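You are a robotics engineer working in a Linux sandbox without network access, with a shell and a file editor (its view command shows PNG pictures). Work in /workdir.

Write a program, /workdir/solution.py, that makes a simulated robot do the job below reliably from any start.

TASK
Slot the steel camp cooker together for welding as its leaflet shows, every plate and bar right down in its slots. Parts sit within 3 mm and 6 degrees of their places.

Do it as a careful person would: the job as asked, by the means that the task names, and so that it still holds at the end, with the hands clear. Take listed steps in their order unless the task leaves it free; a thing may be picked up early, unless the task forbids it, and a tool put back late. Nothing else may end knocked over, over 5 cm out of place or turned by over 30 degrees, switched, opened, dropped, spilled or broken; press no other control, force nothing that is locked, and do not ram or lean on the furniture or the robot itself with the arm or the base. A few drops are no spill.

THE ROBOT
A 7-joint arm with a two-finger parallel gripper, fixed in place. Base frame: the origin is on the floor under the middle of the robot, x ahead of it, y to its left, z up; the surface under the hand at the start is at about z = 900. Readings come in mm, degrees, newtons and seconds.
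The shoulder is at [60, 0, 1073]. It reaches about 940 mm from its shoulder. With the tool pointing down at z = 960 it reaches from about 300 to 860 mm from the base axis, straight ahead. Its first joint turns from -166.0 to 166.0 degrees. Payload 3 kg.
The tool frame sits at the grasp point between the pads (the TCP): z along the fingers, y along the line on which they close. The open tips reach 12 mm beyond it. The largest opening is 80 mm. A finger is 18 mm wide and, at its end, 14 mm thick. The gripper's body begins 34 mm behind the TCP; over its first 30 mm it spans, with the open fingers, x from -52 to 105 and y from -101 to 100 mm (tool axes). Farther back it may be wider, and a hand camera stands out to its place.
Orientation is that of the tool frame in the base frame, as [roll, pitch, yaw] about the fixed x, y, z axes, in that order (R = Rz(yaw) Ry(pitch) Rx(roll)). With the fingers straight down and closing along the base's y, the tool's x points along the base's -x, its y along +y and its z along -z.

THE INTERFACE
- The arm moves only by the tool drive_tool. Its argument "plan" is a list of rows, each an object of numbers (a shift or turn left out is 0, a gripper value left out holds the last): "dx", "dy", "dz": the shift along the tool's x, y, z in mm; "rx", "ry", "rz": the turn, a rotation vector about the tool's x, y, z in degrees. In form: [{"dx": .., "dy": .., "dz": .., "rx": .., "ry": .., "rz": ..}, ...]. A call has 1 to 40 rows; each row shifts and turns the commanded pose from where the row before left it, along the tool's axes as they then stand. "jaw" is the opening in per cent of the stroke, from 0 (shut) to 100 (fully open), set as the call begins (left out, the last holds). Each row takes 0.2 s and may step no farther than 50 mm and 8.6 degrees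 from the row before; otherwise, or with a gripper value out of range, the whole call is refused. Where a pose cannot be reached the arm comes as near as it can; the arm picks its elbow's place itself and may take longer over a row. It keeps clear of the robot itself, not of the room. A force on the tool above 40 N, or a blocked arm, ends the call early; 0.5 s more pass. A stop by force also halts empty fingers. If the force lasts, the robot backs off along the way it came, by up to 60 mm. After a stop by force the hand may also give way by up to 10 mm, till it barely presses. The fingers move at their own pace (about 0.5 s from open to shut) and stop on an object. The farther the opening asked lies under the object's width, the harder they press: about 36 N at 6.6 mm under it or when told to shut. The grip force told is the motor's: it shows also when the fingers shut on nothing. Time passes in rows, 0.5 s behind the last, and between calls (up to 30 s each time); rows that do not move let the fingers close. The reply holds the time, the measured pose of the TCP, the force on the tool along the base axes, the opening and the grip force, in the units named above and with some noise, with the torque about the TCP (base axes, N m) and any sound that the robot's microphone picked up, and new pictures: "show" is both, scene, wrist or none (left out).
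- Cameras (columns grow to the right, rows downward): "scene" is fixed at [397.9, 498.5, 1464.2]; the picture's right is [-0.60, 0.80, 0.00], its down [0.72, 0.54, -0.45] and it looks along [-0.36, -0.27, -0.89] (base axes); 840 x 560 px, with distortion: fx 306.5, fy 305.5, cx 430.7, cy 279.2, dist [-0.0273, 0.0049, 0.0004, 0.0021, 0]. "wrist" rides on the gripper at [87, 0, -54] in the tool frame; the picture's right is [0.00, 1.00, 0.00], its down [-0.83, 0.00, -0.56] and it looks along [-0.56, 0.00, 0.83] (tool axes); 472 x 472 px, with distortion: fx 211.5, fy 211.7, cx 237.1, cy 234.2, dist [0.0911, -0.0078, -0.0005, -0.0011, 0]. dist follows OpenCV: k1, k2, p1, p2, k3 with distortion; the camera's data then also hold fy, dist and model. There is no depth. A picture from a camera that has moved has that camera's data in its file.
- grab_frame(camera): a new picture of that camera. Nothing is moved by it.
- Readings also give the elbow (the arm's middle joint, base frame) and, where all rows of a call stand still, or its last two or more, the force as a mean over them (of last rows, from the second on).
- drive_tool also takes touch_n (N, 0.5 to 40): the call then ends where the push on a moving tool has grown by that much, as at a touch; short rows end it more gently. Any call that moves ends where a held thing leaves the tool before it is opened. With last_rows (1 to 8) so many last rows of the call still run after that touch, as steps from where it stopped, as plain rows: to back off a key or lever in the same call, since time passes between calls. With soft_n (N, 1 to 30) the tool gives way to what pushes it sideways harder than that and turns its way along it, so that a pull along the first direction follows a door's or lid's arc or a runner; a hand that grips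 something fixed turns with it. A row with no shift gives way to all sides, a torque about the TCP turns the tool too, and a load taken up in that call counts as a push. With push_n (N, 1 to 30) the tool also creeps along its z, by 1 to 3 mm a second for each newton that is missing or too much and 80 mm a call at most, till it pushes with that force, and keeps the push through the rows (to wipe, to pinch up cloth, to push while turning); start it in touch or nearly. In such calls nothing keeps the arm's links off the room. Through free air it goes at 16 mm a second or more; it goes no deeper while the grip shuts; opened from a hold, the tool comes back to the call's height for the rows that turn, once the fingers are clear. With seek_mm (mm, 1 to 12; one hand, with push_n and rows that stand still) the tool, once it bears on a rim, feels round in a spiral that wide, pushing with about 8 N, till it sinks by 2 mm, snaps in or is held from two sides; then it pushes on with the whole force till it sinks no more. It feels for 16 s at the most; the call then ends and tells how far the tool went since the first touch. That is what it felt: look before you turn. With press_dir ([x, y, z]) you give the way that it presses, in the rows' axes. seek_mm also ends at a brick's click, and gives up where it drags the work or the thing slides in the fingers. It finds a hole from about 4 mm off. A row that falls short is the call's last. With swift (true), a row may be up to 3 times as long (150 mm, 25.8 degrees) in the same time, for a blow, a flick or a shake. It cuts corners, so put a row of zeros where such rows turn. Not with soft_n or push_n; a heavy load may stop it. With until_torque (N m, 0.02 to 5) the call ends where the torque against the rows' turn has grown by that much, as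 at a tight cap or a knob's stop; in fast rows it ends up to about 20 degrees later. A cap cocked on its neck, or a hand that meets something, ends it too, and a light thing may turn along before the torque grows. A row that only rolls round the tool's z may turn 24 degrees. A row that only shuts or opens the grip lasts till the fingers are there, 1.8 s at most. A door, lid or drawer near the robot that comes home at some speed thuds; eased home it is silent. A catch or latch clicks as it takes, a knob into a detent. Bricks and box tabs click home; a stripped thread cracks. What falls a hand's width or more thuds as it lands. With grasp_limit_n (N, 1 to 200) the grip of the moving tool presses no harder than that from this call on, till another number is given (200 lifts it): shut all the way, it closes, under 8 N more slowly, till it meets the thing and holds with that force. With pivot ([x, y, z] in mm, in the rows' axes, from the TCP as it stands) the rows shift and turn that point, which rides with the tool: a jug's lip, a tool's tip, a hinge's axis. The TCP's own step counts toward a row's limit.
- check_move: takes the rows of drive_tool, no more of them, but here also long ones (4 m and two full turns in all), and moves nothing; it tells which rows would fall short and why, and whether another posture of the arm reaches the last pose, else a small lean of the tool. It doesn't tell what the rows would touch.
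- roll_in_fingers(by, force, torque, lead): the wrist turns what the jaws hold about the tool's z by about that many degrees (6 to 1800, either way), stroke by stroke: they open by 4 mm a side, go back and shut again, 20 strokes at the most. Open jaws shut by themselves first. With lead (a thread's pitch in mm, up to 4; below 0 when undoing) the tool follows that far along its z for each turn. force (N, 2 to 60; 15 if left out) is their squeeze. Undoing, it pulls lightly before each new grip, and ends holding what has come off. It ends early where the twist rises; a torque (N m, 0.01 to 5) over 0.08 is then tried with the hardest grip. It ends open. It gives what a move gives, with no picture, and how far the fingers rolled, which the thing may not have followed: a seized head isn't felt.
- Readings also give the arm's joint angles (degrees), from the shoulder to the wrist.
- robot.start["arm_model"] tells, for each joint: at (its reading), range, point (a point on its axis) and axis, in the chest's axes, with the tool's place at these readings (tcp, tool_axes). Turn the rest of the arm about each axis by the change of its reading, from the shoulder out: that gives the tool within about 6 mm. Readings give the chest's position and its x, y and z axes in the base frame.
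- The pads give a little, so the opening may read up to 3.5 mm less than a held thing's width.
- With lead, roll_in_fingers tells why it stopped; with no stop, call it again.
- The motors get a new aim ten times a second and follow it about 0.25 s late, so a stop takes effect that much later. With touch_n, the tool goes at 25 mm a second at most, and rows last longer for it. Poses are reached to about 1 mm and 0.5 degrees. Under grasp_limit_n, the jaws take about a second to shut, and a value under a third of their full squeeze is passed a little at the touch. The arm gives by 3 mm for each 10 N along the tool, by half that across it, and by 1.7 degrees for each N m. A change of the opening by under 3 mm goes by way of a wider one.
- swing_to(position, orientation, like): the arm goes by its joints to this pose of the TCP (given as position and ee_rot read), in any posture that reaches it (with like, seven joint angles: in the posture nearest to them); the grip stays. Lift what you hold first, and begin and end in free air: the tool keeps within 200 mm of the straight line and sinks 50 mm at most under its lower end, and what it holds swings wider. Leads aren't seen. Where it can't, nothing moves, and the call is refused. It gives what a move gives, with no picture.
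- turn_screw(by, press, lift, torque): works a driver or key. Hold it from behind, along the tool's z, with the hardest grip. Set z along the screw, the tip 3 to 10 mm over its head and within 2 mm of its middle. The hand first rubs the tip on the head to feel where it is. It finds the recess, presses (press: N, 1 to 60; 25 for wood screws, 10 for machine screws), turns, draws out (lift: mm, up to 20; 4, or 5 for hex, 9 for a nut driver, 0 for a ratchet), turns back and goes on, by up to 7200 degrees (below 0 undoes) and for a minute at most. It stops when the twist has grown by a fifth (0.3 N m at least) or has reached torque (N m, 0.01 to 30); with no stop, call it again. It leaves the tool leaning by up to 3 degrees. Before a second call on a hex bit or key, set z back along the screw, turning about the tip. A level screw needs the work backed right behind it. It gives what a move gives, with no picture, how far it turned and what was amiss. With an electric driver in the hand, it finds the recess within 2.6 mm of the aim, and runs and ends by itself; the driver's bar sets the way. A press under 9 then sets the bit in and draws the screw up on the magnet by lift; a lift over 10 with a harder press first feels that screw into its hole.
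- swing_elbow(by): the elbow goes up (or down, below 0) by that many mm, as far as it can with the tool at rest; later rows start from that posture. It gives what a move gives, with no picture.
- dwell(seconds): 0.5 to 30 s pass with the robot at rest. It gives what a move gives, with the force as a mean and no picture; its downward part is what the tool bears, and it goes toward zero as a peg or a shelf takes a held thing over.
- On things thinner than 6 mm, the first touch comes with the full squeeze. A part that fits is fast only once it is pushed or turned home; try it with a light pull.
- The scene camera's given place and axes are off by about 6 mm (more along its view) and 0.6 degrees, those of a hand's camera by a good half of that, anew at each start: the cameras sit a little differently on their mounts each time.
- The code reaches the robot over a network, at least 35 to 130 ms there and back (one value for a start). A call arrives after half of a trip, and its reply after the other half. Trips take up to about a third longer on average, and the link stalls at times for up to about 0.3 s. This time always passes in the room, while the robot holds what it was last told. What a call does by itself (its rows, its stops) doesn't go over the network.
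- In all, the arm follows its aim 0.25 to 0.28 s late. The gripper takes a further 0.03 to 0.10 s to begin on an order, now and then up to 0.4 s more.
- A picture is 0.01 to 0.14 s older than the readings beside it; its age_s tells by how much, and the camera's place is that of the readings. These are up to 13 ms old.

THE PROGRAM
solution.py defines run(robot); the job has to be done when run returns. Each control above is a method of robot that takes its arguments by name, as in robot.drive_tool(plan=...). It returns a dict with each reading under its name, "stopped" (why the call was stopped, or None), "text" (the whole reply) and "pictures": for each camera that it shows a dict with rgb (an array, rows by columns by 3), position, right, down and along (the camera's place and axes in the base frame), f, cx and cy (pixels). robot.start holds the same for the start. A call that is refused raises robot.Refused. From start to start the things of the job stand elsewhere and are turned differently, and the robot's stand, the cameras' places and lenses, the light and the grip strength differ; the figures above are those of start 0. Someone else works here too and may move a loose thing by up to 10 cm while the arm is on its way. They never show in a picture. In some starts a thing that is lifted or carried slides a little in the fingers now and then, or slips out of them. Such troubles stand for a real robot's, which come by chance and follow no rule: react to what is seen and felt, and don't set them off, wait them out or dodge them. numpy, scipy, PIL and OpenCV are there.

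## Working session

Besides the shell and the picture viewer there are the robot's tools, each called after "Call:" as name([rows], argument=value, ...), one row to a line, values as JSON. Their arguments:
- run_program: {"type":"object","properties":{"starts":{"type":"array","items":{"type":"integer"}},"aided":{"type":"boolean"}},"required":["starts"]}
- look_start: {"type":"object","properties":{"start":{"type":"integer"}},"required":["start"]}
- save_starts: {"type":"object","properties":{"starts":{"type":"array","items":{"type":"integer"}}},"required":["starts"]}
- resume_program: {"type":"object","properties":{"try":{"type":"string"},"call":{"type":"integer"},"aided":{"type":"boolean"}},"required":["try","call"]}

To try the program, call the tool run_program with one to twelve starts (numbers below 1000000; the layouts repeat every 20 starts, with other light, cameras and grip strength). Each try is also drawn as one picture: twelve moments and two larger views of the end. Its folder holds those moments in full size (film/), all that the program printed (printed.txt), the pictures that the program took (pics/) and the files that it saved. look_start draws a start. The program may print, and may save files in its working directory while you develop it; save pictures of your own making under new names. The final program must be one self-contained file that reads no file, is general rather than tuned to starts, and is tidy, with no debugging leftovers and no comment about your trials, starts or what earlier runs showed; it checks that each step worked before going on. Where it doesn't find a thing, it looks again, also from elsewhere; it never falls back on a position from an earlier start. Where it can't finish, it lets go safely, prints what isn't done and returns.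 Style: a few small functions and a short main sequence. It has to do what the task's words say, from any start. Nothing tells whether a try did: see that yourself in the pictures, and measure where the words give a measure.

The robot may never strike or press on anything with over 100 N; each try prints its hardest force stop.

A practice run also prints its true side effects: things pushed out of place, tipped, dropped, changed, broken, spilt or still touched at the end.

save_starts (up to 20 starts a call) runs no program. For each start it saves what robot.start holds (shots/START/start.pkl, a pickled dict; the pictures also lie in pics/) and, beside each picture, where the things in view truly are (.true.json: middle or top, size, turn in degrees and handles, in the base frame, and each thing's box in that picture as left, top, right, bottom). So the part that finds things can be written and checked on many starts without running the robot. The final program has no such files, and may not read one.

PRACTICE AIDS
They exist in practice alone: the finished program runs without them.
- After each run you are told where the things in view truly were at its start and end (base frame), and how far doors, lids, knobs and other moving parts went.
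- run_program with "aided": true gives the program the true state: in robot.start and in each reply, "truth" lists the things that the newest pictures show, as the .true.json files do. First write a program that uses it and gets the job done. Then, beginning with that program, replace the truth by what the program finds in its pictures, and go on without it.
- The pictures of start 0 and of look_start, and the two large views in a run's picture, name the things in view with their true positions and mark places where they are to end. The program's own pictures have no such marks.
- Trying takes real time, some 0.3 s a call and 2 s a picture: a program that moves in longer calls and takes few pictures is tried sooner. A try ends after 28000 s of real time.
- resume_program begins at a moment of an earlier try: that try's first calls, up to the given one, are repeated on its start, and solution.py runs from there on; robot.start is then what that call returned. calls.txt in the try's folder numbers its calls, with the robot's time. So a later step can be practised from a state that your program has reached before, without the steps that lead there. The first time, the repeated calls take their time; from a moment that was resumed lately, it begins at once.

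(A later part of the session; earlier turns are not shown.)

```bash
cd /workdir/dev; cat e_job.py
```

```text
# ---------------------------------------------------------------- handling a part

# Palm, wrist and camera with a margin, as corners of boxes in the tool frame.
HAND_BOXES = [((-36, -110, -105), (36, 110, -33)), ((-60, -55, -200), (60, 55, -55)), ((30, -32, -105), (126, 32, -38))]
GRIP_DEPTH = {GRATE: 9, SIDE: 24, VENT: 24, DOOR: 24, BAR: -0.5, FLAT_BAR: -9}


def awkwardness(T, obstacles):
    """How bad a tool pose is: near the end of the arm's reach or of the wrist's turn, or against something."""
    local = apply(inv(T), obstacles)
    hits = sum(((local > low) & (local < high)).all(1).sum() for low, high in HAND_BOXES)
    turn = abs(wrist_angle(T) + 45)
    return 2 * hits + max(0, stretch(raised(T, 25)) - 706) + 5 * max(0, turn - 157) + 0.002 * turn


def best_grip(part, places, obstacles, bumps):
    """The grip (the tool in the part's frame) and the one of the places that suit the arm best.

    Bumps are tool poses at which the hand has met something.
    """
    choices = []
    shifts = (0, -12, 12, -24, 24) if part.shape in (GRATE, FLAT_BAR) else (0,)
    leans = (0,) if part.shape is FLAT_BAR else (0, 7, -7, 14, -14, 20, -20)
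    for shift, yaw, lean, place in itertools.product(shifts, (0, 180), leans, places):
        depth = min(GRIP_DEPTH[part.shape] - 0.12 * abs(lean), 24 - 0.4 * abs(lean))
        grip = hand_at((shift, 0, -depth), yaw, lean)
        palms = np.array([apply(T, (20, 0, -80))[:2] for T in [part.at @ grip, *bumps]])
        cost = awkwardness(part.at @ grip, obstacles) + awkwardness(place @ grip, obstacles)
        cost += 2 * np.maximum(0, 40 - norm(palms[1:] - palms[0], axis=1)).sum()
        choices.append((cost + 0.3 * abs(shift) + 0.2 * abs(lean) - 0.05 * lean, grip, place))
    note(' plan', min(c[0] for c in choices), fmt(min(choices, key=lambda choice: choice[0])[1]))  #DBG
    return min(choices, key=lambda choice: choice[0])[1:]


class Hand:
    """Takes, carries and sets down parts. Held is the pose of the part in the fingers, in the tool frame."""

    def __init__(self, arm):
        self.arm, self.part, self.held, self.bumps = arm, None, None, []

    @property
    def carried(self):
        return self.arm.tool @ self.held

    def holds(self):
        """Whether the part is still in the fingers. If it has gone, it is taken to be where it was last."""
        if self.part and abs(self.arm.opening - self.part.shape.width) > 2.5:
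            self.part.at, self.part = self.carried, None
        return self.part is not None

    def check(self):
        if not self.holds():
            raise Trouble("it is not in the fingers")

    def approach(self, part, grip, parts):
        """Comes down to the grip with open fingers, looking at the part on the way."""
        self.arm.grip(part.shape.width + 15)
        self.arm.travel(within_reach(raised(part.at @ grip, max(60, BENCH_Z + 150 - part.at[2, 3])), 712))
        for height in (30, 0, 0):
            seen = Part(part.shape, part.at)
            agreement = refine([self.arm.look()], seen, [p for p in parts if p is not part], (1.5, 3, 0.5, 0.3, 0.1, 2))
            note(' pick fit', fmt(seen.at), round(agreement, 2))  #DBG
            if agreement < FAIR_FIT:
                raise Trouble("it is no longer where it was")
            part.at = seen.at
            if not self.arm.steer(within_reach(raised(part.at @ grip, height), 715), pace=3.5, touch_n=5):
                self.bumps.append(self.arm.tool)
                raise Trouble("the hand met something")

    def set_upright(self, plate, grip, parts):
        """Hooks a finger behind the top of a leaning plate, swings it up on its foot and ends at the grip."""
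        lean, height, shallow = roll_of(plate.at), plate.shape.height, 6 - grip[2, 3]
        self.approach(plate, pose(roll=-lean) @ pose((0, 6 * np.sign(lean), shallow)) @ grip, parts)
        foot, path = plate.at @ pose((0, 0, -height)) @ pose(roll=-lean), []
        for share in np.linspace(1, 0, 11):
            top = apply(pose(roll=share * lean), (0, 0, height))
            path.append(foot @ pose(top + (0, 7.5 * np.sign(lean), shallow * min(1, 1.4 * share))) @ grip)
        path.append(foot @ pose((0, 0, height)) @ grip)
        plate.at = foot @ pose((0, 0, height))
        if not self.arm.drive(*[within_reach(T, 712) for T in path], pace=2.5, touch_n=15):
            raise Trouble("it could not be set upright")

    def close_on(self, part, grip):
        self.arm.grip(0)
        note(' closed', offset(part.at @ grip, self.arm.tool), self.arm.load, self.arm.opening)  #DBG
        self.part, self.held = part, inv(grip)
        self.held = self.held @ twist(offset(self.carried, part.at) * (1, 0, 1, 0, 1, 0))
        self.check()

    def carry(self, over, doubt=1):
        """Takes the part to a pose over its place and sees from two sides whether it has slid in the fingers."""
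        arm, shape, views = self.arm, self.part.shape, []
        arm.rise(30)
        for aside in (14, 0):
            self.check()
            goal = within_reach(over @ pose((aside, 0, aside)) @ inv(self.held), 712)
            arm.drive(goal, pace=4, touch_n=6) if views else arm.travel(goal, shape.height)
            views.append(arm.look())
        self.check()
        views[0].carrier, views[0].hand = views[1].carrier, views[1].hand
        guesses = [Part(shape, self.carried @ pose((0, 0, -slid))) for slid in np.arange(0, 38, 2.5)]
        agreement = [refine(views, guess, [], (0.5 * doubt, 0.2, 2, 0.05, 0.2 * doubt, 0.05)) for guess in guesses]
        agreement[0] += 0.05
        note(' in hand', offset(self.carried, guesses[np.argmax(agreement)].at), round(max(agreement), 2), 'true', truth_offset(arm, self.carried), arm.opening, len(arm.robot.log))  #DBG
        self.held = self.held @ twist(offset(self.carried, guesses[np.argmax(agreement)].at) * (1, 0, 1, 0, 1, 0))
        return views[1]

    def set_down(self, place):
        """Lifts the part just over a place nearby, lowers it till it stands there and lets go."""
        top = max(self.carried[2, 3], place[2, 3]) + 5
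        for at in (self.carried, place):
            self.arm.steer(within_reach(raised(at, top - at[2, 3]) @ inv(self.held), 715), pace=4, touch_n=15)
            self.check()
        self.arm.touch(raised(self.arm.tool, place[2, 3] - top - 6))
        self.check()
        self.let_go()

    def let_go(self):
        part, self.part = self.part, None
        part.at = self.carried
        note(' let go', fmt(part.at), self.arm.load)  #DBG
        self.arm.grip(part.shape.width + 5)


class Insertion:
    """Lowers the part in the hand into the slots at its place; entry is how far it travels in them."""

    def __init__(self, hand, place, entry):
        self.hand, self.arm, self.place, self.entry = hand, hand.arm, place, entry
        self.foot = pose((0, 0, -hand.part.shape.height))
        self.lag, self.weight = offset(self.arm.tool, self.arm.aim), self.arm.load

    @property
    def miss(self):
        return offset(self.place @ self.foot, self.hand.carried @ self.foot)

    @property
    def push(self):
        return (self.arm.load - self.weight)[:3]

    def move(self, *shifts, pace=1.5, touch_n=18):
        mouth = apply(self.place @ self.foot, (0, 0, self.entry))
        goals = [within_reach(self.place @ pose(shift) @ inv(self.hand.held), 713, mouth) for shift in shifts]
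        free = self.arm.drive(*[goal @ twist(self.lag) for goal in goals], pace=pace, rest=3, touch_n=touch_n)
        self.hand.check()
        return free

    def line_up(self):
        """Bobs over the slots, making up for the arm's lag, till the part's foot is right over them."""
        for i, height in enumerate((15, 10, 6, 9, 6, 9, 6, 9, 6, 9, 6)):
            if not self.move((0, 0, self.entry + height), pace=3, touch_n=6):
                raise Trouble("it met something over its slots")
            x, y, _, _, _, yaw = abs(self.miss)
            if i > 1 and x < 0.8 and y + 0.7 * yaw < 0.4:
                break
            self.lag += 0.6 * (offset(self.arm.tool, self.arm.aim) - self.lag)
        self.weight = self.arm.load
        note('  at', i, self.miss, self.weight)  #DBG

    def feel(self, level):
        """Slides the part about under a light push till it sinks. Returns where it did."""
        for x, way in itertools.product((0, 2.5, -2.5, 4.5, -4.5), (-1, 1)):
            self.move((*self.miss[:2], level + 2), (x, 0, level + 2))
            for y in way * np.array([0.3, 1, 2, 3, 4, 5]):
                if norm(self.push[:2]) > 6:
                    break
                self.move((x, y, level - 2.5))
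                note('  probe', x, y, self.miss, self.push)  #DBG
                if self.push[2] < 3 and self.miss[2] < level - 1.3:
                    return self.miss[:2]
        raise Trouble("it does not enter its slots")

    def seat(self):
        self.line_up()
        shift = (0, 0)
        for _ in range(6):
            self.move(*[(*shift, height) for height in np.linspace(self.miss[2], -6, 6)], touch_n=7)
            note('  down', self.miss, self.push)  #DBG
            if self.miss[2] < 4:
                self.move((*self.miss[:2], self.miss[2] - 4))
                note('  press', self.miss, self.push)  #DBG
                self.arm.drive(pose(self.push * (0.15, 0.15, 0.2)) @ self.arm.aim, pace=1.5, rest=3)
                return
            shift = self.feel(self.miss[2])
        raise Trouble("it sticks in its slots")


# ---------------------------------------------------------------- a bar that has fallen over

def fingertips_on(arm, spot, drop):
    """Sets the shut fingers down on what lies at most drop under the tool pose spot."""
    arm.grip(0)
    arm.travel(raised(spot, BENCH_Z + 150 - spot[2, 3]))
    if not (arm.steer(spot, pace=3.5, touch_n=5) and arm.touch(raised(spot, -drop))):
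        raise Trouble("the fingertips did not get to it")


def drag_clear(arm, bar, grip, obstacles):
    """If the bar leans or lies too near to something, pulls it away under the fingertips. Returns whether it did."""
    level, slope = upright(bar.at), abs(bar.at[2, 1])
    x, y, z = apply(inv(level), obstacles).T
    near = y[(abs(x - grip[0, 3]) < 16) & (abs(y) < 42) & (z > 3 - 15 * slope)]
    if len(near) == 0:
        return False
    away = -np.sign(near.sum())
    fingertips_on(arm, level @ pose((0, away * max(0, 17 - abs(near).min()), 22)) @ grip, 35)
    pressed = raised(arm.aim, -2.5)
    pulled = pose(35 * away * level[:3, 1] - (0, 0, 25 * slope)) @ pressed
    arm.drive(pressed, pulled, pace=2, touch_n=20)
    note(' dragged', arm.load)  #DBG
    return True


def tip_up(arm, wall, grip):
    """Rolls a bar that lies before the wall (at y > 0 in its frame) up onto its edge, against the wall."""
    fingertips_on(arm, wall @ pose((0, 85, 12)) @ grip, 16)
    arm.drive(raised(arm.aim, 0.8))
    if not arm.touch(pose(-47 * wall[:3, 1]) @ arm.tool) or offset(wall, arm.tool)[1] > 50:
        raise Trouble("it could not be pushed up to the rack")
    note(' pushed', offset(wall, arm.tool))  #DBG
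    arc = [(0, 28.5 * np.cos(a) + 2 * np.sin(a) - 30, 27.5 * np.sin(a)) for a in np.radians(np.arange(0, 91, 10))]
    arm.drive(*[pose(wall[:3, :3] @ shift) @ arm.aim for shift in arc], pace=1.5, touch_n=25)


# ---------------------------------------------------------------- the job

# The leaflet's order. Seat: the part's pose on the base. Entry: how far it travels in its slots.
Step = namedtuple("Step", "name shape seat entry")
STEPS = [Step("grate", GRATE, pose((0, 0, 23)), 7),
         Step("first side plate", SIDE, pose((0, 55, 100)), 11),
         Step("second side plate", SIDE, pose((0, -55, 100)), 11),
         Step("vent plate", VENT, pose((55, 0, 100), 90), 100),
         Step("door plate", DOOR, pose((-55, 0, 100), 90), 100),
         Step("first pot bar", BAR, pose((30, 0, 113), 90), 17),
         Step("second pot bar", BAR, pose((0, 0, 113), 90), 17),
         Step("third pot bar", BAR, pose((-30, 0, 113), 90), 17)]


class Cooker:
    def __init__(self, arm):
        self.arm, self.hand = arm, Hand(arm)
        self.loose, self.mounted = [], []
        self.base = self.rack = self.wood = self.seat = None

    def survey(self):
        self.base, views = find_base(self.arm)
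        self.base.at = facing_robot(self.base.at, (-1, 0, 0))
        self.loose = find_parts(self.arm, self.base, views)
        middle_bar = [part for part in self.loose if part.shape is BAR][1].at
        self.rack = Part(BAR_RACK, facing_robot(raised(upright(middle_bar), BAR_RACK.top - middle_bar[2, 3]), (0, 1, 0)))
        self.wood = tint(views, self.rack)
        self.loose.sort(key=lambda part: norm(part.at[:3, 3] - SHOULDER))

    def others(self, part):
        return [other for other in [self.base, self.rack, *self.loose, *self.mounted] if other is not part]

    def obstacles(self, part):
        return np.vstack([apply(other.at, other.shape.points) for other in self.others(part)])

    def look_around(self, part):
        """Four pictures of the part's place, from other points after each failure."""
        if not self.hand.holds():
            self.arm.rise(30)
            self.arm.grip(60)
        elsewhere = max(0, part.failures - 1) % 3 * np.array([14, 0, -40, 6])
        return [self.arm.look_at(np.r_[part.at[:2, 3], BASE.top], *(how + elsewhere)) for how in CLOSER_LOOK]

    def find_again(self, views, part):
        others, shapes, seen = self.others(part), BARS if part.shape in BARS else [part.shape], None
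        if shapes is not BARS or is_over(part.at, self.base):
            seen = find_askew(views, part, others)
        seen = seen or find_stray(views, shapes, part.at[:3, 3], others, self.rack, self.wood)
        if seen is None:
            raise Trouble("it is not to be seen where it can be picked up")
        part.shape, part.at = seen.shape, seen.at
        note(' found', part.shape is FLAT_BAR, fmt(part.at))  #DBG

    def stand_up(self, bar):
        """Lays a fallen bar before the rack, with its slots toward it, and tips it up."""
        wall = self.rack.at @ pose((0, BAR_RACK.width / 2, -BAR_RACK.height))
        place = wall @ pose((0, 40, FLAT_BAR.height), 180)
        grip, _ = best_grip(bar, [place], self.obstacles(bar), self.hand.bumps)
        if drag_clear(self.arm, bar, grip, self.obstacles(bar)):
            raise Trouble("it had to be pulled clear")
        self.hand.approach(bar, raised(grip, 8), self.others(bar))
        self.arm.touch(raised(upright(bar.at) @ grip, -6))
        self.arm.rise(1.2)
        self.hand.close_on(bar, grip)
        self.arm.rise(30)
        self.arm.travel(raised(place @ grip, 30))
        self.hand.set_down(place)
        self.arm.rise(30)
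        tip_up(self.arm, wall, pose(yaw=180) @ pose((-grip[0, 3], 0, 0)) @ grip)
        self.arm.rise(30)
        bar.shape, bar.at = BAR, wall @ pose((0, BAR.width / 2, BAR.height))

    def take_deeper(self, bar, grip):
        """Too little of a bar stands over its rack for a safe grip: stands it on the rack and takes it lower down."""
        _, y, z = offset(self.rack.at, bar.at)[:3]
        if z < 25 and is_over(bar.at, self.rack, 25):
            taken = np.array([200] + [offset(self.rack.at, other.at)[1] for other in self.loose if other is not bar])
            free = max((s for s in (-38, -12, 12, 38) if abs(s - np.clip(y, -50, 50)) < 20), key=lambda s: min(abs(taken - s)))
            self.hand.set_down(pose(self.rack.at[:3, :3] @ (0, free - y, BAR.height - z)) @ bar.at)
        else:
            self.hand.let_go()
        self.arm.steer(bar.at @ raised(grip, -15.5), pace=2, touch_n=4)
        self.hand.close_on(bar, raised(grip, -15.5))

    def pick(self, part, step, views):
        """Takes the part, and turns its seat on the base the way round that suits the grip."""
        obstacles = self.obstacles(part)
        if part.shape is GRATE:
            obstacles = np.vstack([obstacles, clutter(views, part.at[:3, 3])])
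        places = [self.base.at @ step.seat @ pose(yaw=yaw) for yaw in (0, 180)]
        lean = roll_of(part.at)
        grip, place = best_grip(Part(part.shape, part.at @ pose(roll=-lean)), places, obstacles, self.hand.bumps)
        self.seat = inv(self.base.at) @ place
        if part.shape in PLATES and abs(lean) > 4:
            self.hand.set_upright(part, grip, self.others(part))
        else:
            self.hand.approach(part, grip, self.others(part))
        self.hand.close_on(part, grip)
        if part.shape is BAR:
            self.take_deeper(part, grip)

    def follow_base(self):
        """Looks whether the base has been moved, and takes what is built on it along."""
        views, was = self.look_around(self.base), self.base.at
        for view in views:
            view.hand.append(Part(self.hand.part.shape, view.carrier @ self.hand.held))
        seen = Part(BASE, was)
        if fit(views, seen, self.mounted) < GOOD_FIT:
            seen.at = next(likely_places(views, BASE, was[:3, 3], 260))
            seen.at = min((seen.at @ pose(yaw=yaw) for yaw in range(0, 360, 90)), key=lambda T: abs(offset(was, T)[5]))
            if fit(views, seen, [Part(part.shape, seen.at @ inv(was) @ part.at) for part in self.mounted]) < FAIR_FIT:
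                raise Trouble("the base is not to be seen")
        move = offset(was, seen.at) * (1, 1, 0, 0, 0, 1)
        note(' follow base', move)  #DBG
        for part in [self.base, *self.mounted] if norm(move) > 1 else []:
            part.at = was @ twist(move) @ inv(was) @ part.at

    def put_in(self, entry, again):
        if again:
            self.hand.carry(raised(self.base.at @ self.seat, entry + 36))
            self.follow_base()
        view = self.hand.carry(raised(self.base.at @ self.seat, entry + 36), doubt=5 if again else 1)
        seen, carried = Part(BASE, self.base.at), Part(self.hand.part.shape, self.hand.carried)
        agreement = refine([view], seen, [carried, *self.mounted], (2, 2, 0, 0, 0, 1))
        note(' base moved', offset(self.base.at, seen.at), round(agreement, 2))  #DBG
        if not again and (agreement < 0.45 or norm(offset(self.base.at, seen.at)) > 2):
            raise Trouble("the base seems to have moved")
        Insertion(self.hand, self.base.at @ self.seat, entry).seat()
        self.hand.let_go()
        self.arm.rise(50)

    def put_back(self):
        """Sets what the hand holds down where it came from, or else on what is under it."""
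        part = self.hand.part
        try:
            self.hand.carry(raised(part.at, part.shape.sunk + 36))
            Insertion(self.hand, part.at, part.shape.sunk).seat()
        except Trouble:
            self.arm.touch(raised(self.arm.tool, BENCH_Z - self.arm.tool[2, 3]))
        if self.hand.holds():
            self.hand.let_go()

    def is_seated(self, views, part, step):
        seen = Part(step.shape, self.base.at @ step.seat)
        agreement = refine(views, seen, self.others(part), (2, 2, 2, 2, 2, 2))
        error = offset(self.base.at @ step.seat, seen.at)
        note(' placed', error, round(agreement, 2))  #DBG
        return agreement > GOOD_FIT and norm(error[:3]) < 2.5 and norm(error[3:]) < 4

    def attempt(self, part, step):
        """One go at a step, from whatever state the last one left."""
        if self.hand.holds() and part.shape is FLAT_BAR:
            self.put_back()
        held = self.hand.holds()
        if not held:
            views = self.look_around(part) if part.failures or part.shape is GRATE else []
            if is_over(part.at, self.base) and self.is_seated(views, part, step):
                return
            if views:
                self.find_again(views, part)
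            if part.shape is FLAT_BAR:
                if any(other.shape is BAR and not other.failures for other in self.loose):
                    raise Trouble("it has fallen over and is left till the standing bars are out of the way")
                self.stand_up(part)
            self.pick(part, step, views)
        self.put_in(step.entry, again=held)
        if not self.is_seated([self.arm.look()], part, step):
            raise Trouble("it does not look seated")

    def mount(self, step):
        """Puts in the step's part. Of like parts, another has its turn when one cannot be fetched."""
        self.hand.bumps = []
        note(step.name, 'call', len(self.arm.robot.log), 't', self.arm.now['time'])  #DBG
        alike = [part for part in self.loose if part.shape in (step.shape, FLAT_BAR)]
        for _ in range(8):
            part = self.hand.part or min(alike, key=lambda p: 0 if is_over(p.at, self.base) else 1 + p.failures // 2)
            try:
                self.attempt(part, step)
            except Trouble as trouble:
                print(f"{step.name}: {trouble}")
                note('TROUBLE', trouble, len(self.arm.robot.log))  #DBG
                part.failures += 1
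            else:
                part.at = self.base.at @ step.seat
                self.loose.remove(part)
                return self.mounted.append(part)
        raise Trouble(f"the {step.name} could not be put in")

    def inspect(self):
        views = self.look_around(self.base)
        note('final')  #DBG
        amiss = [step.name for part, step in zip(self.mounted, STEPS) if not self.is_seated(views, part, step)]
        print("Not seen right down in its slots: " + ", ".join(amiss) if amiss else "The cooker is slotted together.")

    def give_up(self, trouble):
        if self.hand.holds():
            self.put_back()
        self.arm.rise(max(30, TRAVEL_Z - self.arm.tool[2, 3]))
        missing = [step.name for step in STEPS[len(self.mounted):]] or ["the last look at the cooker"]
        print(f"Stopped because {trouble}. Not done: {', '.join(missing)}.")


def run(robot):
    robot = Rec(robot)  #DBG
    cooker = Cooker(Arm(robot))
    try:
        cooker.survey()
        for step in STEPS:
            cooker.mount(step)
        cooker.inspect()
    except Trouble as trouble:
        cooker.give_up(trouble)
    finally:  #DBG
        robot.save()  #DBG
```

```bash
cd /workdir/dev; cat a_geom.py b_vis.py
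```

```text
"""Slots the camp cooker together: grate, two side plates, vent plate, door plate, three pot bars.

Lengths are in mm, angles in degrees, poses are 4 x 4 matrices. A part's frame lies in the middle
of its top, with x along it, y across it (the way the fingers close) and z up.
"""
import itertools
from collections import namedtuple

import cv2
import numpy as np
from numpy.linalg import inv, norm
from scipy.spatial import cKDTree
from scipy.spatial.transform import Rotation

BENCH_Z = 900.0


# ---------------------------------------------------------------- poses

def pose(xyz=(0, 0, 0), yaw=0.0, pitch=0.0, roll=0.0):
    T = np.eye(4)
    T[:3, :3] = Rotation.from_euler("xyz", [roll, pitch, yaw], degrees=True).as_matrix()
    T[:3, 3] = xyz
    return T


def twist(v):
    """The pose made of a shift v[:3] and a rotation vector v[3:]."""
    T = pose(v[:3])
    T[:3, :3] = Rotation.from_rotvec(v[3:], degrees=True).as_matrix()
    return T


def offset(A, B):
    """Shift and rotation vector that lead from A to B, in A's axes."""
    D = inv(A) @ B
    return np.r_[D[:3, 3], Rotation.from_matrix(D[:3, :3]).as_rotvec(degrees=True)]


def apply(T, points):
    return np.asarray(points, float) @ T[:3, :3].T + T[:3, 3]


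def raised(T, height):
    return pose((0, 0, height)) @ T


def heading(v):
    return np.degrees(np.arctan2(v[1], v[0]))


def upright(T):
    return pose(T[:3, 3], heading(T[:3, 1]) - 90)


def roll_of(T):
    return np.degrees(np.arcsin(T[2, 1]))


def unit(v):
    return v / np.maximum(norm(v, axis=-1, keepdims=True), 1e-9)


# ---------------------------------------------------------------- shapes

class Slab:
    """Flat stock: closed outlines in its frame's x-z plane, with a thickness along y."""

    def __init__(self, loops, thickness, frame=np.eye(4)):
        self.a = np.vstack(loops).astype(float)
        self.b = np.vstack([np.roll(loop, -1, axis=0) for loop in loops]).astype(float)
        self.half, self.frame = thickness / 2, frame

    def edges(self):
        h = self.half
        for (x0, z0), (x1, z1) in zip(self.a, self.b):
            yield apply(self.frame, [(x0, -h, z0), (x1, -h, z1)])
            yield apply(self.frame, [(x0, h, z0), (x1, h, z1)])
            yield apply(self.frame, [(x0, -h, z0), (x0, h, z0)])

    def hides(self, T, eye, points):
        """Which of the points the slab covers, as seen from eye, when its part is at T."""
        into = inv(T @ self.frame)
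        eye = apply(into, eye)
        ray = apply(into, points) - eye
        ray -= 0.3 * unit(ray)
        low = np.insert(self.a.min(0), 1, -self.half)
        high = np.insert(self.a.max(0), 1, self.half)
        t = (np.array([low, high]) - eye)[:, None] / np.where(ray == 0, 1e-9, ray)
        enter, leave = np.maximum(t.min(0).max(1), 0), np.minimum(t.max(0).min(1), 1)
        hidden = enter < leave
        start = (eye + (enter[hidden, None] + 1e-6) * ray[hidden])[:, None, ::2]
        run = ((leave - enter)[hidden, None] * ray[hidden])[:, None, ::2]
        side, gap = self.b - self.a, self.a - start
        det = run[..., 0] * side[:, 1] - run[..., 1] * side[:, 0] + 1e-12
        on_run = (gap[..., 0] * side[:, 1] - gap[..., 1] * side[:, 0]) / det
        on_side = (gap[..., 0] * run[..., 1] - gap[..., 1] * run[..., 0]) / det
        ahead = (on_side >= 0) & (on_side < 1) & (on_run > 0)
        hidden[hidden] = (ahead.sum(1) % 2 == 1) | (ahead & (on_run < 1)).any(1)
        return hidden


class Shape:
    """A part made of slabs, with points sampled along all its edges.

    Top and rim are heights over the bench: of the part as it is laid out, and of the rack that it stands in.
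    """

    def __init__(self, *slabs, top=0.0, rim=0.0):
        self.slabs, self.top, self.rim = slabs, BENCH_Z + top, BENCH_Z + rim
        points, along, ids = [], [], []
        for i, (a, b) in enumerate(e for slab in slabs for e in slab.edges()):
            length = norm(b - a)
            if length > 2.9:
                for s in np.linspace(1.3, length - 1.3, max(3, int(length / 2.5))):
                    points.append(a + s * unit(b - a))
                    along.append(unit(b - a))
                    ids.append(i)
        self.points, self.along, self.ids = np.array(points), np.array(along), np.array(ids)
        self.length, self.width, self.height = np.ptp(self.points, axis=0)
        self.sunk = rim - top + self.height


def rectangle(x, z, length, height):
    return [(x + i * length / 2, z + k * height / 2) for i, k in ((-1, -1), (1, -1), (1, 1), (-1, 1))]


def slot(x, z, depth):
    """Left to right, a 5 mm slot with a chamfered mouth; it runs up from z if depth is positive."""
    c = z + np.sign(depth) * 1.5
    return [(x - 4, z), (x - 2.5, c), (x - 2.5, z + depth), (x + 2.5, z + depth), (x + 2.5, c), (x + 4, z)]


def tab(x, z, width, depth):
    left, right, end = x - width / 2, x + width / 2, z - depth
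    return [(left, z), (left, end + 1.5), (left + 1.5, end), (right - 1.5, end), (right, end + 1.5), (right, z)]


def outline(length, height, top=(), bottom=()):
    upper = [(-length / 2, 0), *itertools.chain(*top), (length / 2, 0)]
    lower = [(-length / 2, -height), *itertools.chain(*bottom), (length / 2, -height)]
    return upper + lower[::-1]


def lying(loops, thickness):
    return Slab(loops, thickness, pose((0, 0, -thickness / 2), roll=90))


END_OUTLINE = outline(150, 100, bottom=[slot(x, -100, 50) for x in (-55, 55)])
BAR_OUTLINE = outline(144, 30, bottom=[slot(x, -30, 9) for x in (-55, 55)])
BASE = Shape(lying([rectangle(0, 0, 170, 170)] + [rectangle(0, y, 41.6, 4.6) for y in (-30, 30)]
                   + [rectangle(x, y, 25, 5) for x in (-30, 30) for y in (-55, 55)], 6), top=26)
GRATE = Shape(lying([rectangle(0, 0, 96, 63)] + [rectangle(x, 0, 6, 44) for x in range(-36, 37, 12)], 3),
              *[Slab([outline(96, 20, bottom=[tab(0, -20, 40, 7)])], 3, pose((0, y, -3))) for y in (-30, 30)], top=30)
SIDE = Shape(Slab([outline(150, 100, [slot(x, 0, -50 if abs(x) > 50 else -8) for x in (-55, -30, 0, 30, 55)],
                           [tab(x, -100, 24, 11) for x in (-30, 30)])], 4), top=115, rim=34)
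VENT = Shape(Slab([END_OUTLINE], 4), top=104, rim=34)
DOOR = Shape(Slab([END_OUTLINE, rectangle(0, -50, 64, 50)], 4), top=104, rim=34)
BAR = Shape(Slab([BAR_OUTLINE], 4), top=34, rim=16)
FLAT_BAR = Shape(lying([np.add(BAR_OUTLINE, (0, 15))], 4), top=4)
PLATES, BARS = (SIDE, VENT, DOOR), (BAR, FLAT_BAR)
BAR_RACK = Shape(lying([rectangle(0, 0, 168, 136)] + [rectangle(0, y, 156, 5) for y in (-50, 0, 50)], 16), top=16)
FINGER = Shape(Slab([[(0.2, 12), (16, 12), (18, -10), (30, -36), (8, -36), (6, -14), (0.2, -11)]], 23, pose(yaw=90)))
PALM = Shape(Slab([rectangle(0, -69, 28, 70)], 210))


# ---------------------------------------------------------------- pictures

class Part:
    def __init__(self, shape, at):
        self.shape, self.at, self.failures = shape, at, 0


def camera_of(picture):
    T = pose(picture["position"])
    T[:3, :3] = Rotation.from_matrix(np.column_stack([picture[k] for k in ("right", "down", "along")])).as_matrix()
    return T


class View:
    """One picture. The hand camera's views have the tool's pose and share the camera's mounting on it."""

    def __init__(self, picture, tool=None, opening=0.0, mounting=None):
        self.focal = np.array([picture["f"], picture.get("fy", picture["f"])])
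        self.centre = np.array([picture["cx"], picture["cy"]])
        self.dist = picture.get("dist", np.zeros(5))
        self.rgb = np.asarray(picture["rgb"], np.float32)
        self.light = cv2.GaussianBlur((self.rgb / 255) ** 2.2, (0, 0), 0.6)
        self.carrier, self.mounting, self.hand = np.eye(4), camera_of(picture), []
        if tool is not None:
            fingers = [Part(FINGER, tool @ pose(yaw=yaw) @ pose((0, opening / 2, 0))) for yaw in (0, 180)]
            self.carrier, self.mounting, self.hand = tool, mounting, [Part(PALM, tool), *fingers]

    @property
    def camera(self):
        return self.carrier @ self.mounting

    def project(self, points):
        p = apply(inv(self.camera), points)
        x, y = (p[..., i] / np.maximum(p[..., 2], 1e-3) for i in (0, 1))
        k1, k2, p1, p2, k3 = self.dist
        r2 = x * x + y * y
        k = 1 + r2 * (k1 + r2 * (k2 + r2 * k3))
        uv = np.stack([x * k + 2 * p1 * x * y + p2 * (r2 + 2 * x * x),
                       y * k + 2 * p2 * x * y + p1 * (r2 + 2 * y * y)], -1)
        return np.where((r2 < 4)[..., None], uv * self.focal + self.centre, -1000)

    def shows(self, uv, margin=3):
        return ((uv > margin) & (uv < np.array(self.rgb.shape[1::-1]) - 1 - margin)).all(-1)

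    def sees(self, points, parts):
        seen = self.shows(self.project(points))
        for part in [*parts, *self.hand]:
            for slab in part.shape.slabs:
                seen[seen] = ~slab.hides(part.at, self.camera[:3, 3], points[seen])
        return seen


def sample(image, uv):
    uv = uv.astype(np.float32)
    return cv2.remap(image, uv[..., 0], uv[..., 1], cv2.INTER_CUBIC, borderMode=cv2.BORDER_REPLICATE)


class Edges:
    """The edge points of a part that one view sees, each with the contrast found across it."""

    def __init__(self, view, part, others, reach):
        points = apply(part.at, part.shape.points)
        along = view.project(points + 0.1 * part.shape.along @ part.at[:3, :3].T) - view.project(points)
        seen = view.sees(points, [part, *others]) & (norm(along, axis=1) > 0.012) & (points[:, 2] > part.shape.rim)
        self.view, self.part, self.points, self.count = view, part, part.shape.points[seen], seen.sum()
        if self.count:
            self.uv, along = view.project(points[seen]), unit(along[seen])
            self.normal = along[:, ::-1] * (1, -1)
            self.steps = np.arange(-reach, reach + 0.1, 0.5)
            line = self.uv[:, None] + np.arange(-reach - 0.5, reach + 0.6, 0.5)[:, None] * self.normal[:, None]
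            light = sum(sample(view.light, line + s * along[:, None]) for s in (-0.8, 0, 0.8)) / 3
            self.rise = norm(light[:, 2:] - light[:, :-2], axis=2)
            self.contrast = 3.6 * self.rise / (abs(light[:, 1:-1].mean(2)) + 0.005) ** 0.75
            self.weight = np.ones(self.count)
            i, j = cKDTree(self.uv).query_pairs(6, output_type="ndarray").T
            ids, apart = part.shape.ids[seen], self.uv[i] - self.uv[j]
            crowded = ((ids[i] != ids[j]) & (abs((along[i] * along[j]).sum(1)) > 0.95)
                       & (abs((apart * self.normal[i]).sum(1)) < 2.2) & (norm(apart, axis=1) < 3))
            self.weight[np.r_[i[crowded], j[crowded]]] = 0.15

    def shift(self, points):
        return ((self.view.project(points) - self.uv) * self.normal).sum(1)

    def slopes(self):
        """Pixels across each edge per mm and degree: six columns for the part, six for the camera."""
        points = apply(self.part.at, self.points)
        slope = np.column_stack([self.shift(points + d) - self.shift(points - d) for d in 0.05 * np.eye(3)]) * 10
        columns = []
        for T, sign in ((self.part.at, 1), (self.view.camera, -1)):
            local = sign * slope @ T[:3, :3]
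            columns += [local, np.radians(np.cross(apply(inv(T), points), local))]
        return np.hstack(columns)

    def misses(self, window):
        """How far each edge in the picture lies from the model's, and how distinct it is."""
        before, here, after = self.rise[:, :-2], self.rise[:, 1:-1], self.rise[:, 2:]
        miss = self.steps[1:-1] + 0.25 * (after - before) / np.maximum(2 * here - before - after, 1e-6)
        miss -= self.shift(apply(self.part.at, self.points))[:, None]
        contrast = self.contrast[:, 1:-1] * ((here >= before) & (here > after))
        distinct = contrast ** 2 / (contrast ** 2 + 0.3 ** 2)
        best = np.arange(self.count), (distinct * np.sqrt(contrast) * np.exp(-(miss / window) ** 2 / 2)).argmax(1)
        return np.clip(miss[best], -50, 50), distinct[best]


def edges_in(views, part, others, reach):
    found = [Edges(view, part, [o for o in others if o is not part], reach) for view in views]
    return [edges for edges in found if edges.count]


def search(views, part, others, span, step):
    """Moves the part to the pose, on a grid within +-span, where most of its edges show."""
    found = edges_in(views, part, others, 30)
    axes = [np.arange(-int(s / step), int(s / step) + 1) * step for s in span]
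    grid = np.array(list(itertools.product(*axes)), np.float32)
    score = -1e-3 * norm(grid, axis=1)
    for edges in found:
        merit = edges.weight[:, None] * edges.contrast / (edges.contrast + 0.5)
        merit[:, [0, -1]] = 0
        for slope, row in zip(edges.slopes()[:, :6].astype(np.float32), merit):
            score += row.take((2 * (grid @ slope) + len(row) / 2).astype(int), mode="clip")
    part.at = part.at @ twist(grid[score.argmax()])


def refine(views, part, others, freedom, camera_freedom=(0,) * 6):
    """Fits the part's pose, and the hand camera's mounting if it is given freedom, to the edges.

    A freedom is the expected error in mm and degrees. Returns the share of edges that agree.
    """
    stiffness = 1 / np.maximum(np.r_[freedom, camera_freedom], 1e-4) ** 2
    moved, agreement = np.zeros(12), 0.0
    for window in (2.0, 1.0):
        found = edges_in(views, part, others, 6)
        for scale in np.array([1, 0.7, 0.5, 0.4]) * window if found else ():
            miss, distinct = np.hstack([edges.misses(window) for edges in found])
            slopes = np.vstack([edges.slopes() for edges in found])
            worth = np.hstack([edges.weight for edges in found])
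            weighted = slopes.T * worth * distinct / (1 + (miss / scale) ** 2) ** 2
            step = np.linalg.solve(weighted @ slopes + np.diag(stiffness), weighted @ miss - stiffness * moved)
            moved += step
            part.at = part.at @ twist(step[:6])
            if any(camera_freedom):
                views[0].mounting[:] = views[0].mounting @ twist(step[6:])
            agreement = worth @ ((abs(miss) < 0.7) & (distinct > 0.3)) / max(worth.sum(), 20)
    return agreement
```

```bash
cd /workdir/dev; cat c_arm.py d_find.py
```

```text
# ---------------------------------------------------------------- the arm

SHOULDER = np.array([60.0, 0.0, 1073.0])
TRAVEL_Z = BENCH_Z + 180


class Trouble(Exception):
    """A step did not work."""


def hand_at(xyz, yaw, lean=0.0):
    """The tool pointing down with its camera on the side of yaw; a positive lean lifts the camera."""
    return pose(xyz, yaw, roll=180) @ pose(pitch=lean)


def bearing(point):
    return heading(point[:2] - SHOULDER[:2])


def facing_robot(T, side):
    """T, turned half round if its given side does not point toward the robot."""
    return T if apply(inv(T), SHOULDER) @ side > 0 else T @ pose(yaw=180)


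def stretch(T):
    """Distance from shoulder to wrist with the tool at T; the straight arm has 719 mm."""
    x, y, z = apply(inv(T), SHOULDER)
    return np.hypot(np.hypot(x, y) - 88, z + 207)


def wrist_angle(T):
    """The last joint's angle with the tool at T; it turns from -209 to 119 degrees."""
    return (225 - heading(apply(inv(T), SHOULDER))) % 360 - 225


def within_reach(T, limit=690, pivot=None):
    """T, leant toward the robot about the pivot as far as the arm's length asks."""
    about = pose(T[:3, 3] if pivot is None else pivot, bearing(T[:3, 3]))
    for lean in np.arange(0, 60, 0.25):
        leant = about @ pose(pitch=-lean) @ inv(about) @ T
        if stretch(leant) <= limit:
            return leant
    raise Trouble("it is out of reach")


class Arm:
    def __init__(self, robot):
        self.robot, self.now = robot, robot.start
        self.aim, self.mounting = self.tool, inv(self.tool) @ camera_of(self.now["pictures"]["wrist"])

    @property
    def tool(self):
        return pose(self.now["position"], *self.now["ee_rot"][::-1])

    @property
    def load(self):
        """Force and torque on the tool, in base axes."""
        return np.r_[self.now.get("mean force", self.now["contact_force"]), self.now["torque"]]

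    @property
    def opening(self):
        return self.now["opening"]

    def look(self):
        self.drive(rest=1, show="wrist")
        return View(self.now["pictures"]["wrist"], self.tool, self.opening, self.mounting)

    def look_at(self, point, side, lean, height, slant):
        """A picture from that high over the point and slant degrees off, toward side from its bearing."""
        yaw = bearing(point) + side
        eye = apply(pose(point, yaw), (height * np.tan(np.radians(slant)), 0, height))
        self.travel(within_reach(hand_at(eye, yaw, lean) @ pose(-self.mounting[:3, 3]), pivot=point))
        return self.look()

    def arrived(self, reply):
        self.now = reply
        if reply["stopped"] or any(key.startswith("out of reach") for key in reply):
            note('  STOP', str(reply['stopped'])[:62], fmt(self.tool), self.load)  #DBG
            self.aim = self.tool
            return False
        return True

    def drive(self, *goals, pace=20.0, rest=2, **options):
        """Goes straight through the goals, pace mm to a row. Returns False if it was stopped."""
        rows = []
        for goal in goals:
            way = offset(self.aim, goal)
            count = int(max(norm(way[:3]) / pace, norm(way[3:]) / 7)) + 1
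            for i in range(count):
                step = offset(twist(way * i / count), twist(way * (i + 1) / count))
                rows.append(dict(zip(("dx", "dy", "dz", "rx", "ry", "rz"), step.tolist())))
            self.aim = goal
        rows += [{"dz": 0.0}] * rest
        return all(self.arrived(self.robot.drive_tool(plan=rows[i:i + 40], **options)) for i in range(0, len(rows), 40))

    def swing(self, goal, splits=2):
        """Goes to goal by the joints, in halves if need be, with the elbow up. Returns False if it was stopped."""
        angles = Rotation.from_matrix(goal[:3, :3]).as_euler("xyz", degrees=True)
        posture = [bearing(goal[:3, 3]), 15, 0, 90, 0, 75, wrist_angle(goal)]
        try:
            reply = self.robot.swing_to(position=goal[:3, 3].tolist(), orientation=angles.tolist(),
                                        like=[float(angle) for angle in posture])
        except self.robot.Refused as refusal:
            if not splits:
                raise Trouble(f"the arm cannot get there: {refusal}")
            middle = (self.aim[:3, 3] + goal[:3, 3]) / 2 + (0, 0, 30)
            turn = (wrist_angle(self.aim) + wrist_angle(goal)) / 2
            halfway = within_reach(hand_at(middle, bearing(middle) + 180 - turn))
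            note('  split swing')  #DBG
            return self.swing(halfway, splits - 1) and self.swing(goal, splits - 1)
        self.aim = goal
        return self.arrived(reply)

    def grip(self, opening):
        self.drive(rest=4, jaw=opening / 0.8)

    def travel(self, goal, load=0.0):
        """Straight up, across, and straight down to goal, with a load hanging so far under the tool."""
        first, last = [within_reach(raised(T, max(0, TRAVEL_Z + load - T[2, 3])), 705) for T in (self.aim, goal)]
        if not (self.drive(first, rest=0) and self.swing(last) and self.drive(goal, rest=3)):
            raise Trouble("the arm was stopped on its way")

    def steer(self, goal, **options):
        """A short move that makes up for what the arm now falls behind its aim."""
        return self.drive(goal @ inv(self.tool) @ self.aim, **options)

    def touch(self, goal):
        """Goes slowly toward goal till it touches something. Returns False if it does not."""
        return not self.steer(goal, pace=1, touch_n=3)

    def rise(self, height):
        return self.drive(within_reach(raised(self.aim, height), 715), pace=6, touch_n=25)


# ---------------------------------------------------------------- finding the parts

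CELL = 2.0
GOOD_FIT, FAIR_FIT = 0.58, 0.48
SURVEY = [(180, 10, 400, 22), (100, 15, 340, 20), (100, 0, 200, 25), (150, 15, 230, 12),
          (230, -10, 190, 35), (275, 15, 340, 20), (345, 0, 200, 20)]
CLOSER_LOOK = [(side, 5, 320, 22) for side in (85, 175, 265, 355)]


def edge_map(views, points):
    """The views' mean edge strength on a level grid of points, as a vector at twice the edge's angle."""
    total, count = np.zeros((*points.shape[:2], 2), np.float32), np.zeros(points.shape[:2], np.float32)
    for view in views:
        uv = view.project(points)
        image, shown = sample(view.light ** 0.3, uv), view.shows(uv)
        gx, gy = cv2.Sobel(image, -1, 1, 0), cv2.Sobel(image, -1, 0, 1)
        edge = np.dstack([(gy * gy - gx * gx).sum(2), -2 * (gx * gy).sum(2)])
        total += edge * (shown / (norm(edge, axis=2) + 0.25))[..., None]
        count += shown
    return total / np.maximum(count, 0.6 * len(views))[..., None]


def likely_places(views, shape, centre, radius, row=(0,), count=4, top=None):
    """Upright poses around centre, best first, where the views show the tops of a row of that shape."""
    ticks = np.arange(-radius, radius, CELL)
    points = np.dstack(np.meshgrid(centre[0] + ticks, centre[1] + ticks, [top or shape.top]))
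    edges, on_top = edge_map(views, points), shape.points[:, 2] > -0.01
    tops = np.vstack([shape.points[on_top] + (0, y, 0) for y in row])
    angles = np.tile(heading(shape.along[on_top].T), len(row))
    best, yaws = np.zeros((2, len(ticks), len(ticks)))
    for yaw in range(0, 180, 3):
        cells, doubled = np.round(apply(pose(yaw=yaw), tops) / CELL).astype(int), np.radians(2 * (angles + yaw))
        half = abs(cells).max()
        kernel = np.zeros((2, 2 * half + 1, 2 * half + 1), np.float32)
        kernel[:, half + cells[:, 1], half + cells[:, 0]] = np.cos(doubled), np.sin(doubled)
        score = sum(cv2.filter2D(edges[..., i], -1, kernel[i], borderType=cv2.BORDER_CONSTANT) for i in (0, 1))
        yaws[score > best] = yaw
        best = np.maximum(best, score)
    for _ in range(count):
        peak = np.unravel_index(best.argmax(), best.shape)
        place = pose(points[peak], yaws[peak])
        yield place
        best[(abs(apply(inv(place), points)) < (shape.length, shape.width / 2 + 6, 1)).all(2)] = 0


def fit(views, part, others, span=4):
    """Fits a standing part that is at most span mm from where it is thought to be."""
    search(views, part, others, (span, span, 0, 0, 0, 2), 1.0)
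    return refine(views, part, others, (3, 3, 1, 0.3, 0.2, 2))


def find_row(views, shape, centre, radius, others, row=(0,)):
    """The parts of that shape that stand side by side at the offsets in row; none if they aren't seen."""
    for place in likely_places(views, shape, centre, radius, row):
        parts = [Part(shape, place @ pose((0, y, 0))) for y in row]
        agreement = min(fit(views, part, others + parts) for part in parts)
        note(' row', fmt(parts[0].at), round(agreement, 2))  #DBG
        if agreement > GOOD_FIT and all(norm((p.at - o.at)[:3, 3]) > 25 for p in parts for o in others):
            return parts
    return []


def resting_places(views, shape, centre, rack):
    """Poses in which a part may have come to rest: as laid out, on the bench, on the bars' rack or against it."""
    for floor in {round(shape.top - shape.height), BENCH_Z, BAR_RACK.top}:
        for place in likely_places(views, shape, centre, 260, count=6, top=floor + shape.height):
            if floor != (BENCH_Z if is_over(place, rack) else BAR_RACK.top):
                yield place
    if shape is FLAT_BAR:
        for side, slope in itertools.product((0, 180), (34, 45, 60, 75)):
            down = BAR_RACK.height / np.sin(np.radians(slope)) - shape.width / 2
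            yield rack.at @ pose(yaw=side) @ pose((0, BAR_RACK.width / 2, 0), roll=-slope) @ pose((0, down, 4))


def is_over(T, part, margin=0):
    x, y = abs(offset(part.at, T)[:2]) - margin
    return x < part.shape.length / 2 and y < part.shape.width / 2


def is_among(part, others):
    """Whether what was taken for the part is one of the others."""
    middle = part.at @ pose((0, 0, -part.shape.height / 2))
    return any(is_over(middle, other, 5) and abs((part.at - other.at)[2, 3]) < 20
               for other in others if other.shape not in (BASE, BAR_RACK))


def tint(views, part, others=()):
    """Blue over red along the part's top, half as much again for steel as for wood; 0 if it is mostly hidden."""
    half, aside = part.shape.length / 2 - 4, max(0, part.shape.width / 2 - 4)
    points = apply(part.at, [(x, y, 0) for x in np.linspace(-half, half, 20) for y in (-aside, aside)])
    colours = np.vstack([sample(view.rgb, view.project(points)[None]) for view in views])
    seen = np.array([view.sees(points, others) for view in views])
    return np.median(colours[seen, 2] / (abs(colours[seen, 0]) + 1)) if seen.mean() > 0.4 else 0


def find_stray(views, shapes, centre, others, rack, wood):
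    """A part of one of these shapes that was moved or has fallen near centre, or None. Wood is the rack's tint."""
    found = [(FAIR_FIT, None)]
    for shape in shapes:
        for place, aside, yaw in itertools.product(resting_places(views, shape, centre, rack), (-4, 0, 4), (0, 180)):
            part = Part(shape, place @ pose((0, aside, 0), yaw))
            if tint(views, part, others) > 1.25 * wood:
                search(views, part, others, (24, 1.5, 0, 0, 0, 0), 1.5)
                agreement = fit(views, part, others, span=1)
                if not is_among(part, others) and tint(views, part, others) > 1.3 * wood:
                    found.append((agreement, part))
    note('  stray', [(round(a, 2), p.shape is FLAT_BAR, fmt(p.at).round().tolist()) for a, p in sorted(found[1:], key=lambda c: -c[0])[:7:2]])  #DBG
    return max(found, key=lambda candidate: candidate[0])[1]


def find_askew(views, part, others):
    """The part, standing or leaning where it was let go or right under that; None if it isn't there."""
    shape, found = part.shape, [(GOOD_FIT, None)]
    foot = upright(part.at @ pose((0, 0, -shape.height)))
    guesses = [raised(foot, -drop) for drop in (0, 15, 30)]
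    if shape in PLATES:
        guesses += [foot @ pose((0, 0, shape.rim - shape.sunk - foot[2, 3]), pitch=pitch) for pitch in (0, -9, 9)]
        guesses += [foot @ pose((0, 0, shape.rim - foot[2, 3]), roll=roll) for roll in range(-44, 45, 4)]
    for guess in guesses:
        seen = Part(shape, guess @ pose((0, 0, shape.height)))
        for span in (24, 9, 7.5, 0, 0, 0), (6, 6, 6, 0, 0, 0), (1.5, 1.5, 1.5, 3, 3, 3):
            search(views, seen, others, span, 1.5)
        agreement = refine(views, seen, others, (3,) * 6)
        if not is_among(seen, others):
            found.append((agreement, seen))
    note('  askew', [(float(round(a, 2)), fmt(p.at).round().tolist()) for a, p in sorted(found[1:], key=lambda c: -c[0])[:2]])  #DBG
    return max(found, key=lambda candidate: candidate[0])[1]


def base_as_seen(view, near):
    """Where one view, from a camera that may sit some way off, shows the base; None if it doesn't."""
    seen = Part(BASE, near)
    search([view], seen, [], (21, 21, 0, 0, 0, 3), 1.5)
    search([view], seen, [], (15, 15, 18, 0, 0, 0), 1.5)
    return seen.at if refine([view], seen, [], (5, 5, 8, 1, 1, 2)) > GOOD_FIT else None


def calibrate(views, base):
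    """Fits the hand camera's mounting, and the base, to views of the base from all round."""
    slopes, shifts = [np.zeros((1, 12))], [0]
    for view in views:
        seen = base_as_seen(view, base.at)
        if seen is not None:
            edges = Edges(view, base, [], 1)
            slopes.append(edges.slopes())
            shifts.append(edges.shift(apply(seen, edges.points)))
    note('calib views', len(slopes) - 1)  #DBG
    slopes, shifts = np.vstack(slopes), np.hstack(shifts)
    stiffness = 1 / np.array([10, 10, 2, 1e-4, 1e-4, 5, 4, 4, 7, 0.5, 0.5, 0.5]) ** 2
    step = np.linalg.solve(slopes.T @ slopes + np.diag(stiffness), slopes.T @ shifts)
    base.at = base.at @ twist(step[:6])
    views[0].mounting[:] = views[0].mounting @ twist(step[6:])
    return refine(views, base, [], (5, 5, 2, 0, 0, 2), (3, 3, 5, 0.5, 0.5, 0.5))


def find_base(arm):
    """Looks down on the places that the scene picture suggests, then around the hand's start."""
    start, scene = arm.tool[:3, 3], View(arm.robot.grab_frame(camera="scene")["pictures"]["scene"])
    spots = [place[:3, 3] for place in likely_places([scene], BASE, SHOULDER + (350, 0, 0), 750, count=3)]
    spots += [apply(pose((*SHOULDER[:2], BASE.top), bearing(start) + turn), (550, 0, 0)) for turn in (0, -35, 35)]
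    for spot in [spot for spot in spots if 300 < norm((spot - SHOULDER)[:2]) < 850]:
        views = [arm.look_at(spot, *SURVEY[0])]
        base = Part(BASE, next(likely_places(views, BASE, spot, 400)))
        if base_as_seen(views[0], base.at) is not None:
            views += [arm.look_at(base.at[:3, 3], *how) for how in SURVEY[1:]]
            calibrate(views, base)
            agreement = calibrate(views, base)
            note('base', fmt(base.at), round(agreement, 2), fmt(arm.mounting))  #DBG
            if agreement > GOOD_FIT + 0.1:
                return base, views
    raise Trouble("the base was not found")


def find_parts(arm, base, views):
    """The loose parts: the grate on the bench, the plates and bars in their racks."""
    parts = []
    for shape, row in (SIDE, (-30, 30)), (VENT, (-30, 30)), (BAR, (-50, 0, 50)), (GRATE, (0,)):
        found = find_row(views, shape, base.at[:3, 3], 520, [base, *parts], row)
        for aside in (0, -260, 0), (0, 260, 0), (0, 0, 0):
            if not found:
                spot = apply(pose(base.at[:3, 3], bearing(base.at[:3, 3])), aside)
                found = find_row([arm.look_at(spot, *how) for how in CLOSER_LOOK], shape, spot, 360, [base, *parts], row)
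        if not found:
            raise Trouble("not all the parts were found")
        parts += found
    ends = [part for part in parts if part.shape is VENT]
    between = (ends[0].at[:3, 3] + ends[1].at[:3, 3]) / 2
    views = [arm.look_at(between, 180, 15, 170, slant) for slant in (0, 25)]
    note('windows', [window_shown(views, end, parts) for end in ends])  #DBG
    max(ends, key=lambda end: window_shown(views, end, parts)).shape = DOOR
    return parts


def window_shown(views, plate, parts):
    """The mean contrast along the edges of the door's window, were this plate the door."""
    found = edges_in(views, Part(DOOR, plate.at), [part for part in parts if part is not plate], 1)
    window = [(abs(edges.points[:, 0]) < 33) & (edges.points[:, 2] < -20) for edges in found]
    contrast = np.hstack([0] + [edges.contrast[inside].max(1) for edges, inside in zip(found, window)])
    return np.mean(contrast / (contrast + 0.5))


def clutter(views, centre):
    """Points around centre, at the height of the hand, on or under edges that all the views agree on."""
    ticks, heights = np.arange(-190, 190, CELL), BENCH_Z + np.arange(50, 165, 4)
    layers = [np.dstack(np.meshgrid(centre[0] + ticks, centre[1] + ticks, [z])) for z in heights]
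    points = np.vstack([layer[norm(edge_map(views, layer), axis=2) > 0.62] for layer in layers])
    points = np.unique(np.round(points[norm((points - centre)[:, :2], axis=1) > 60] / 8) * 8, axis=0)
    return np.vstack([points - (0, 0, drop) for drop in (0, 25, 50)])
```

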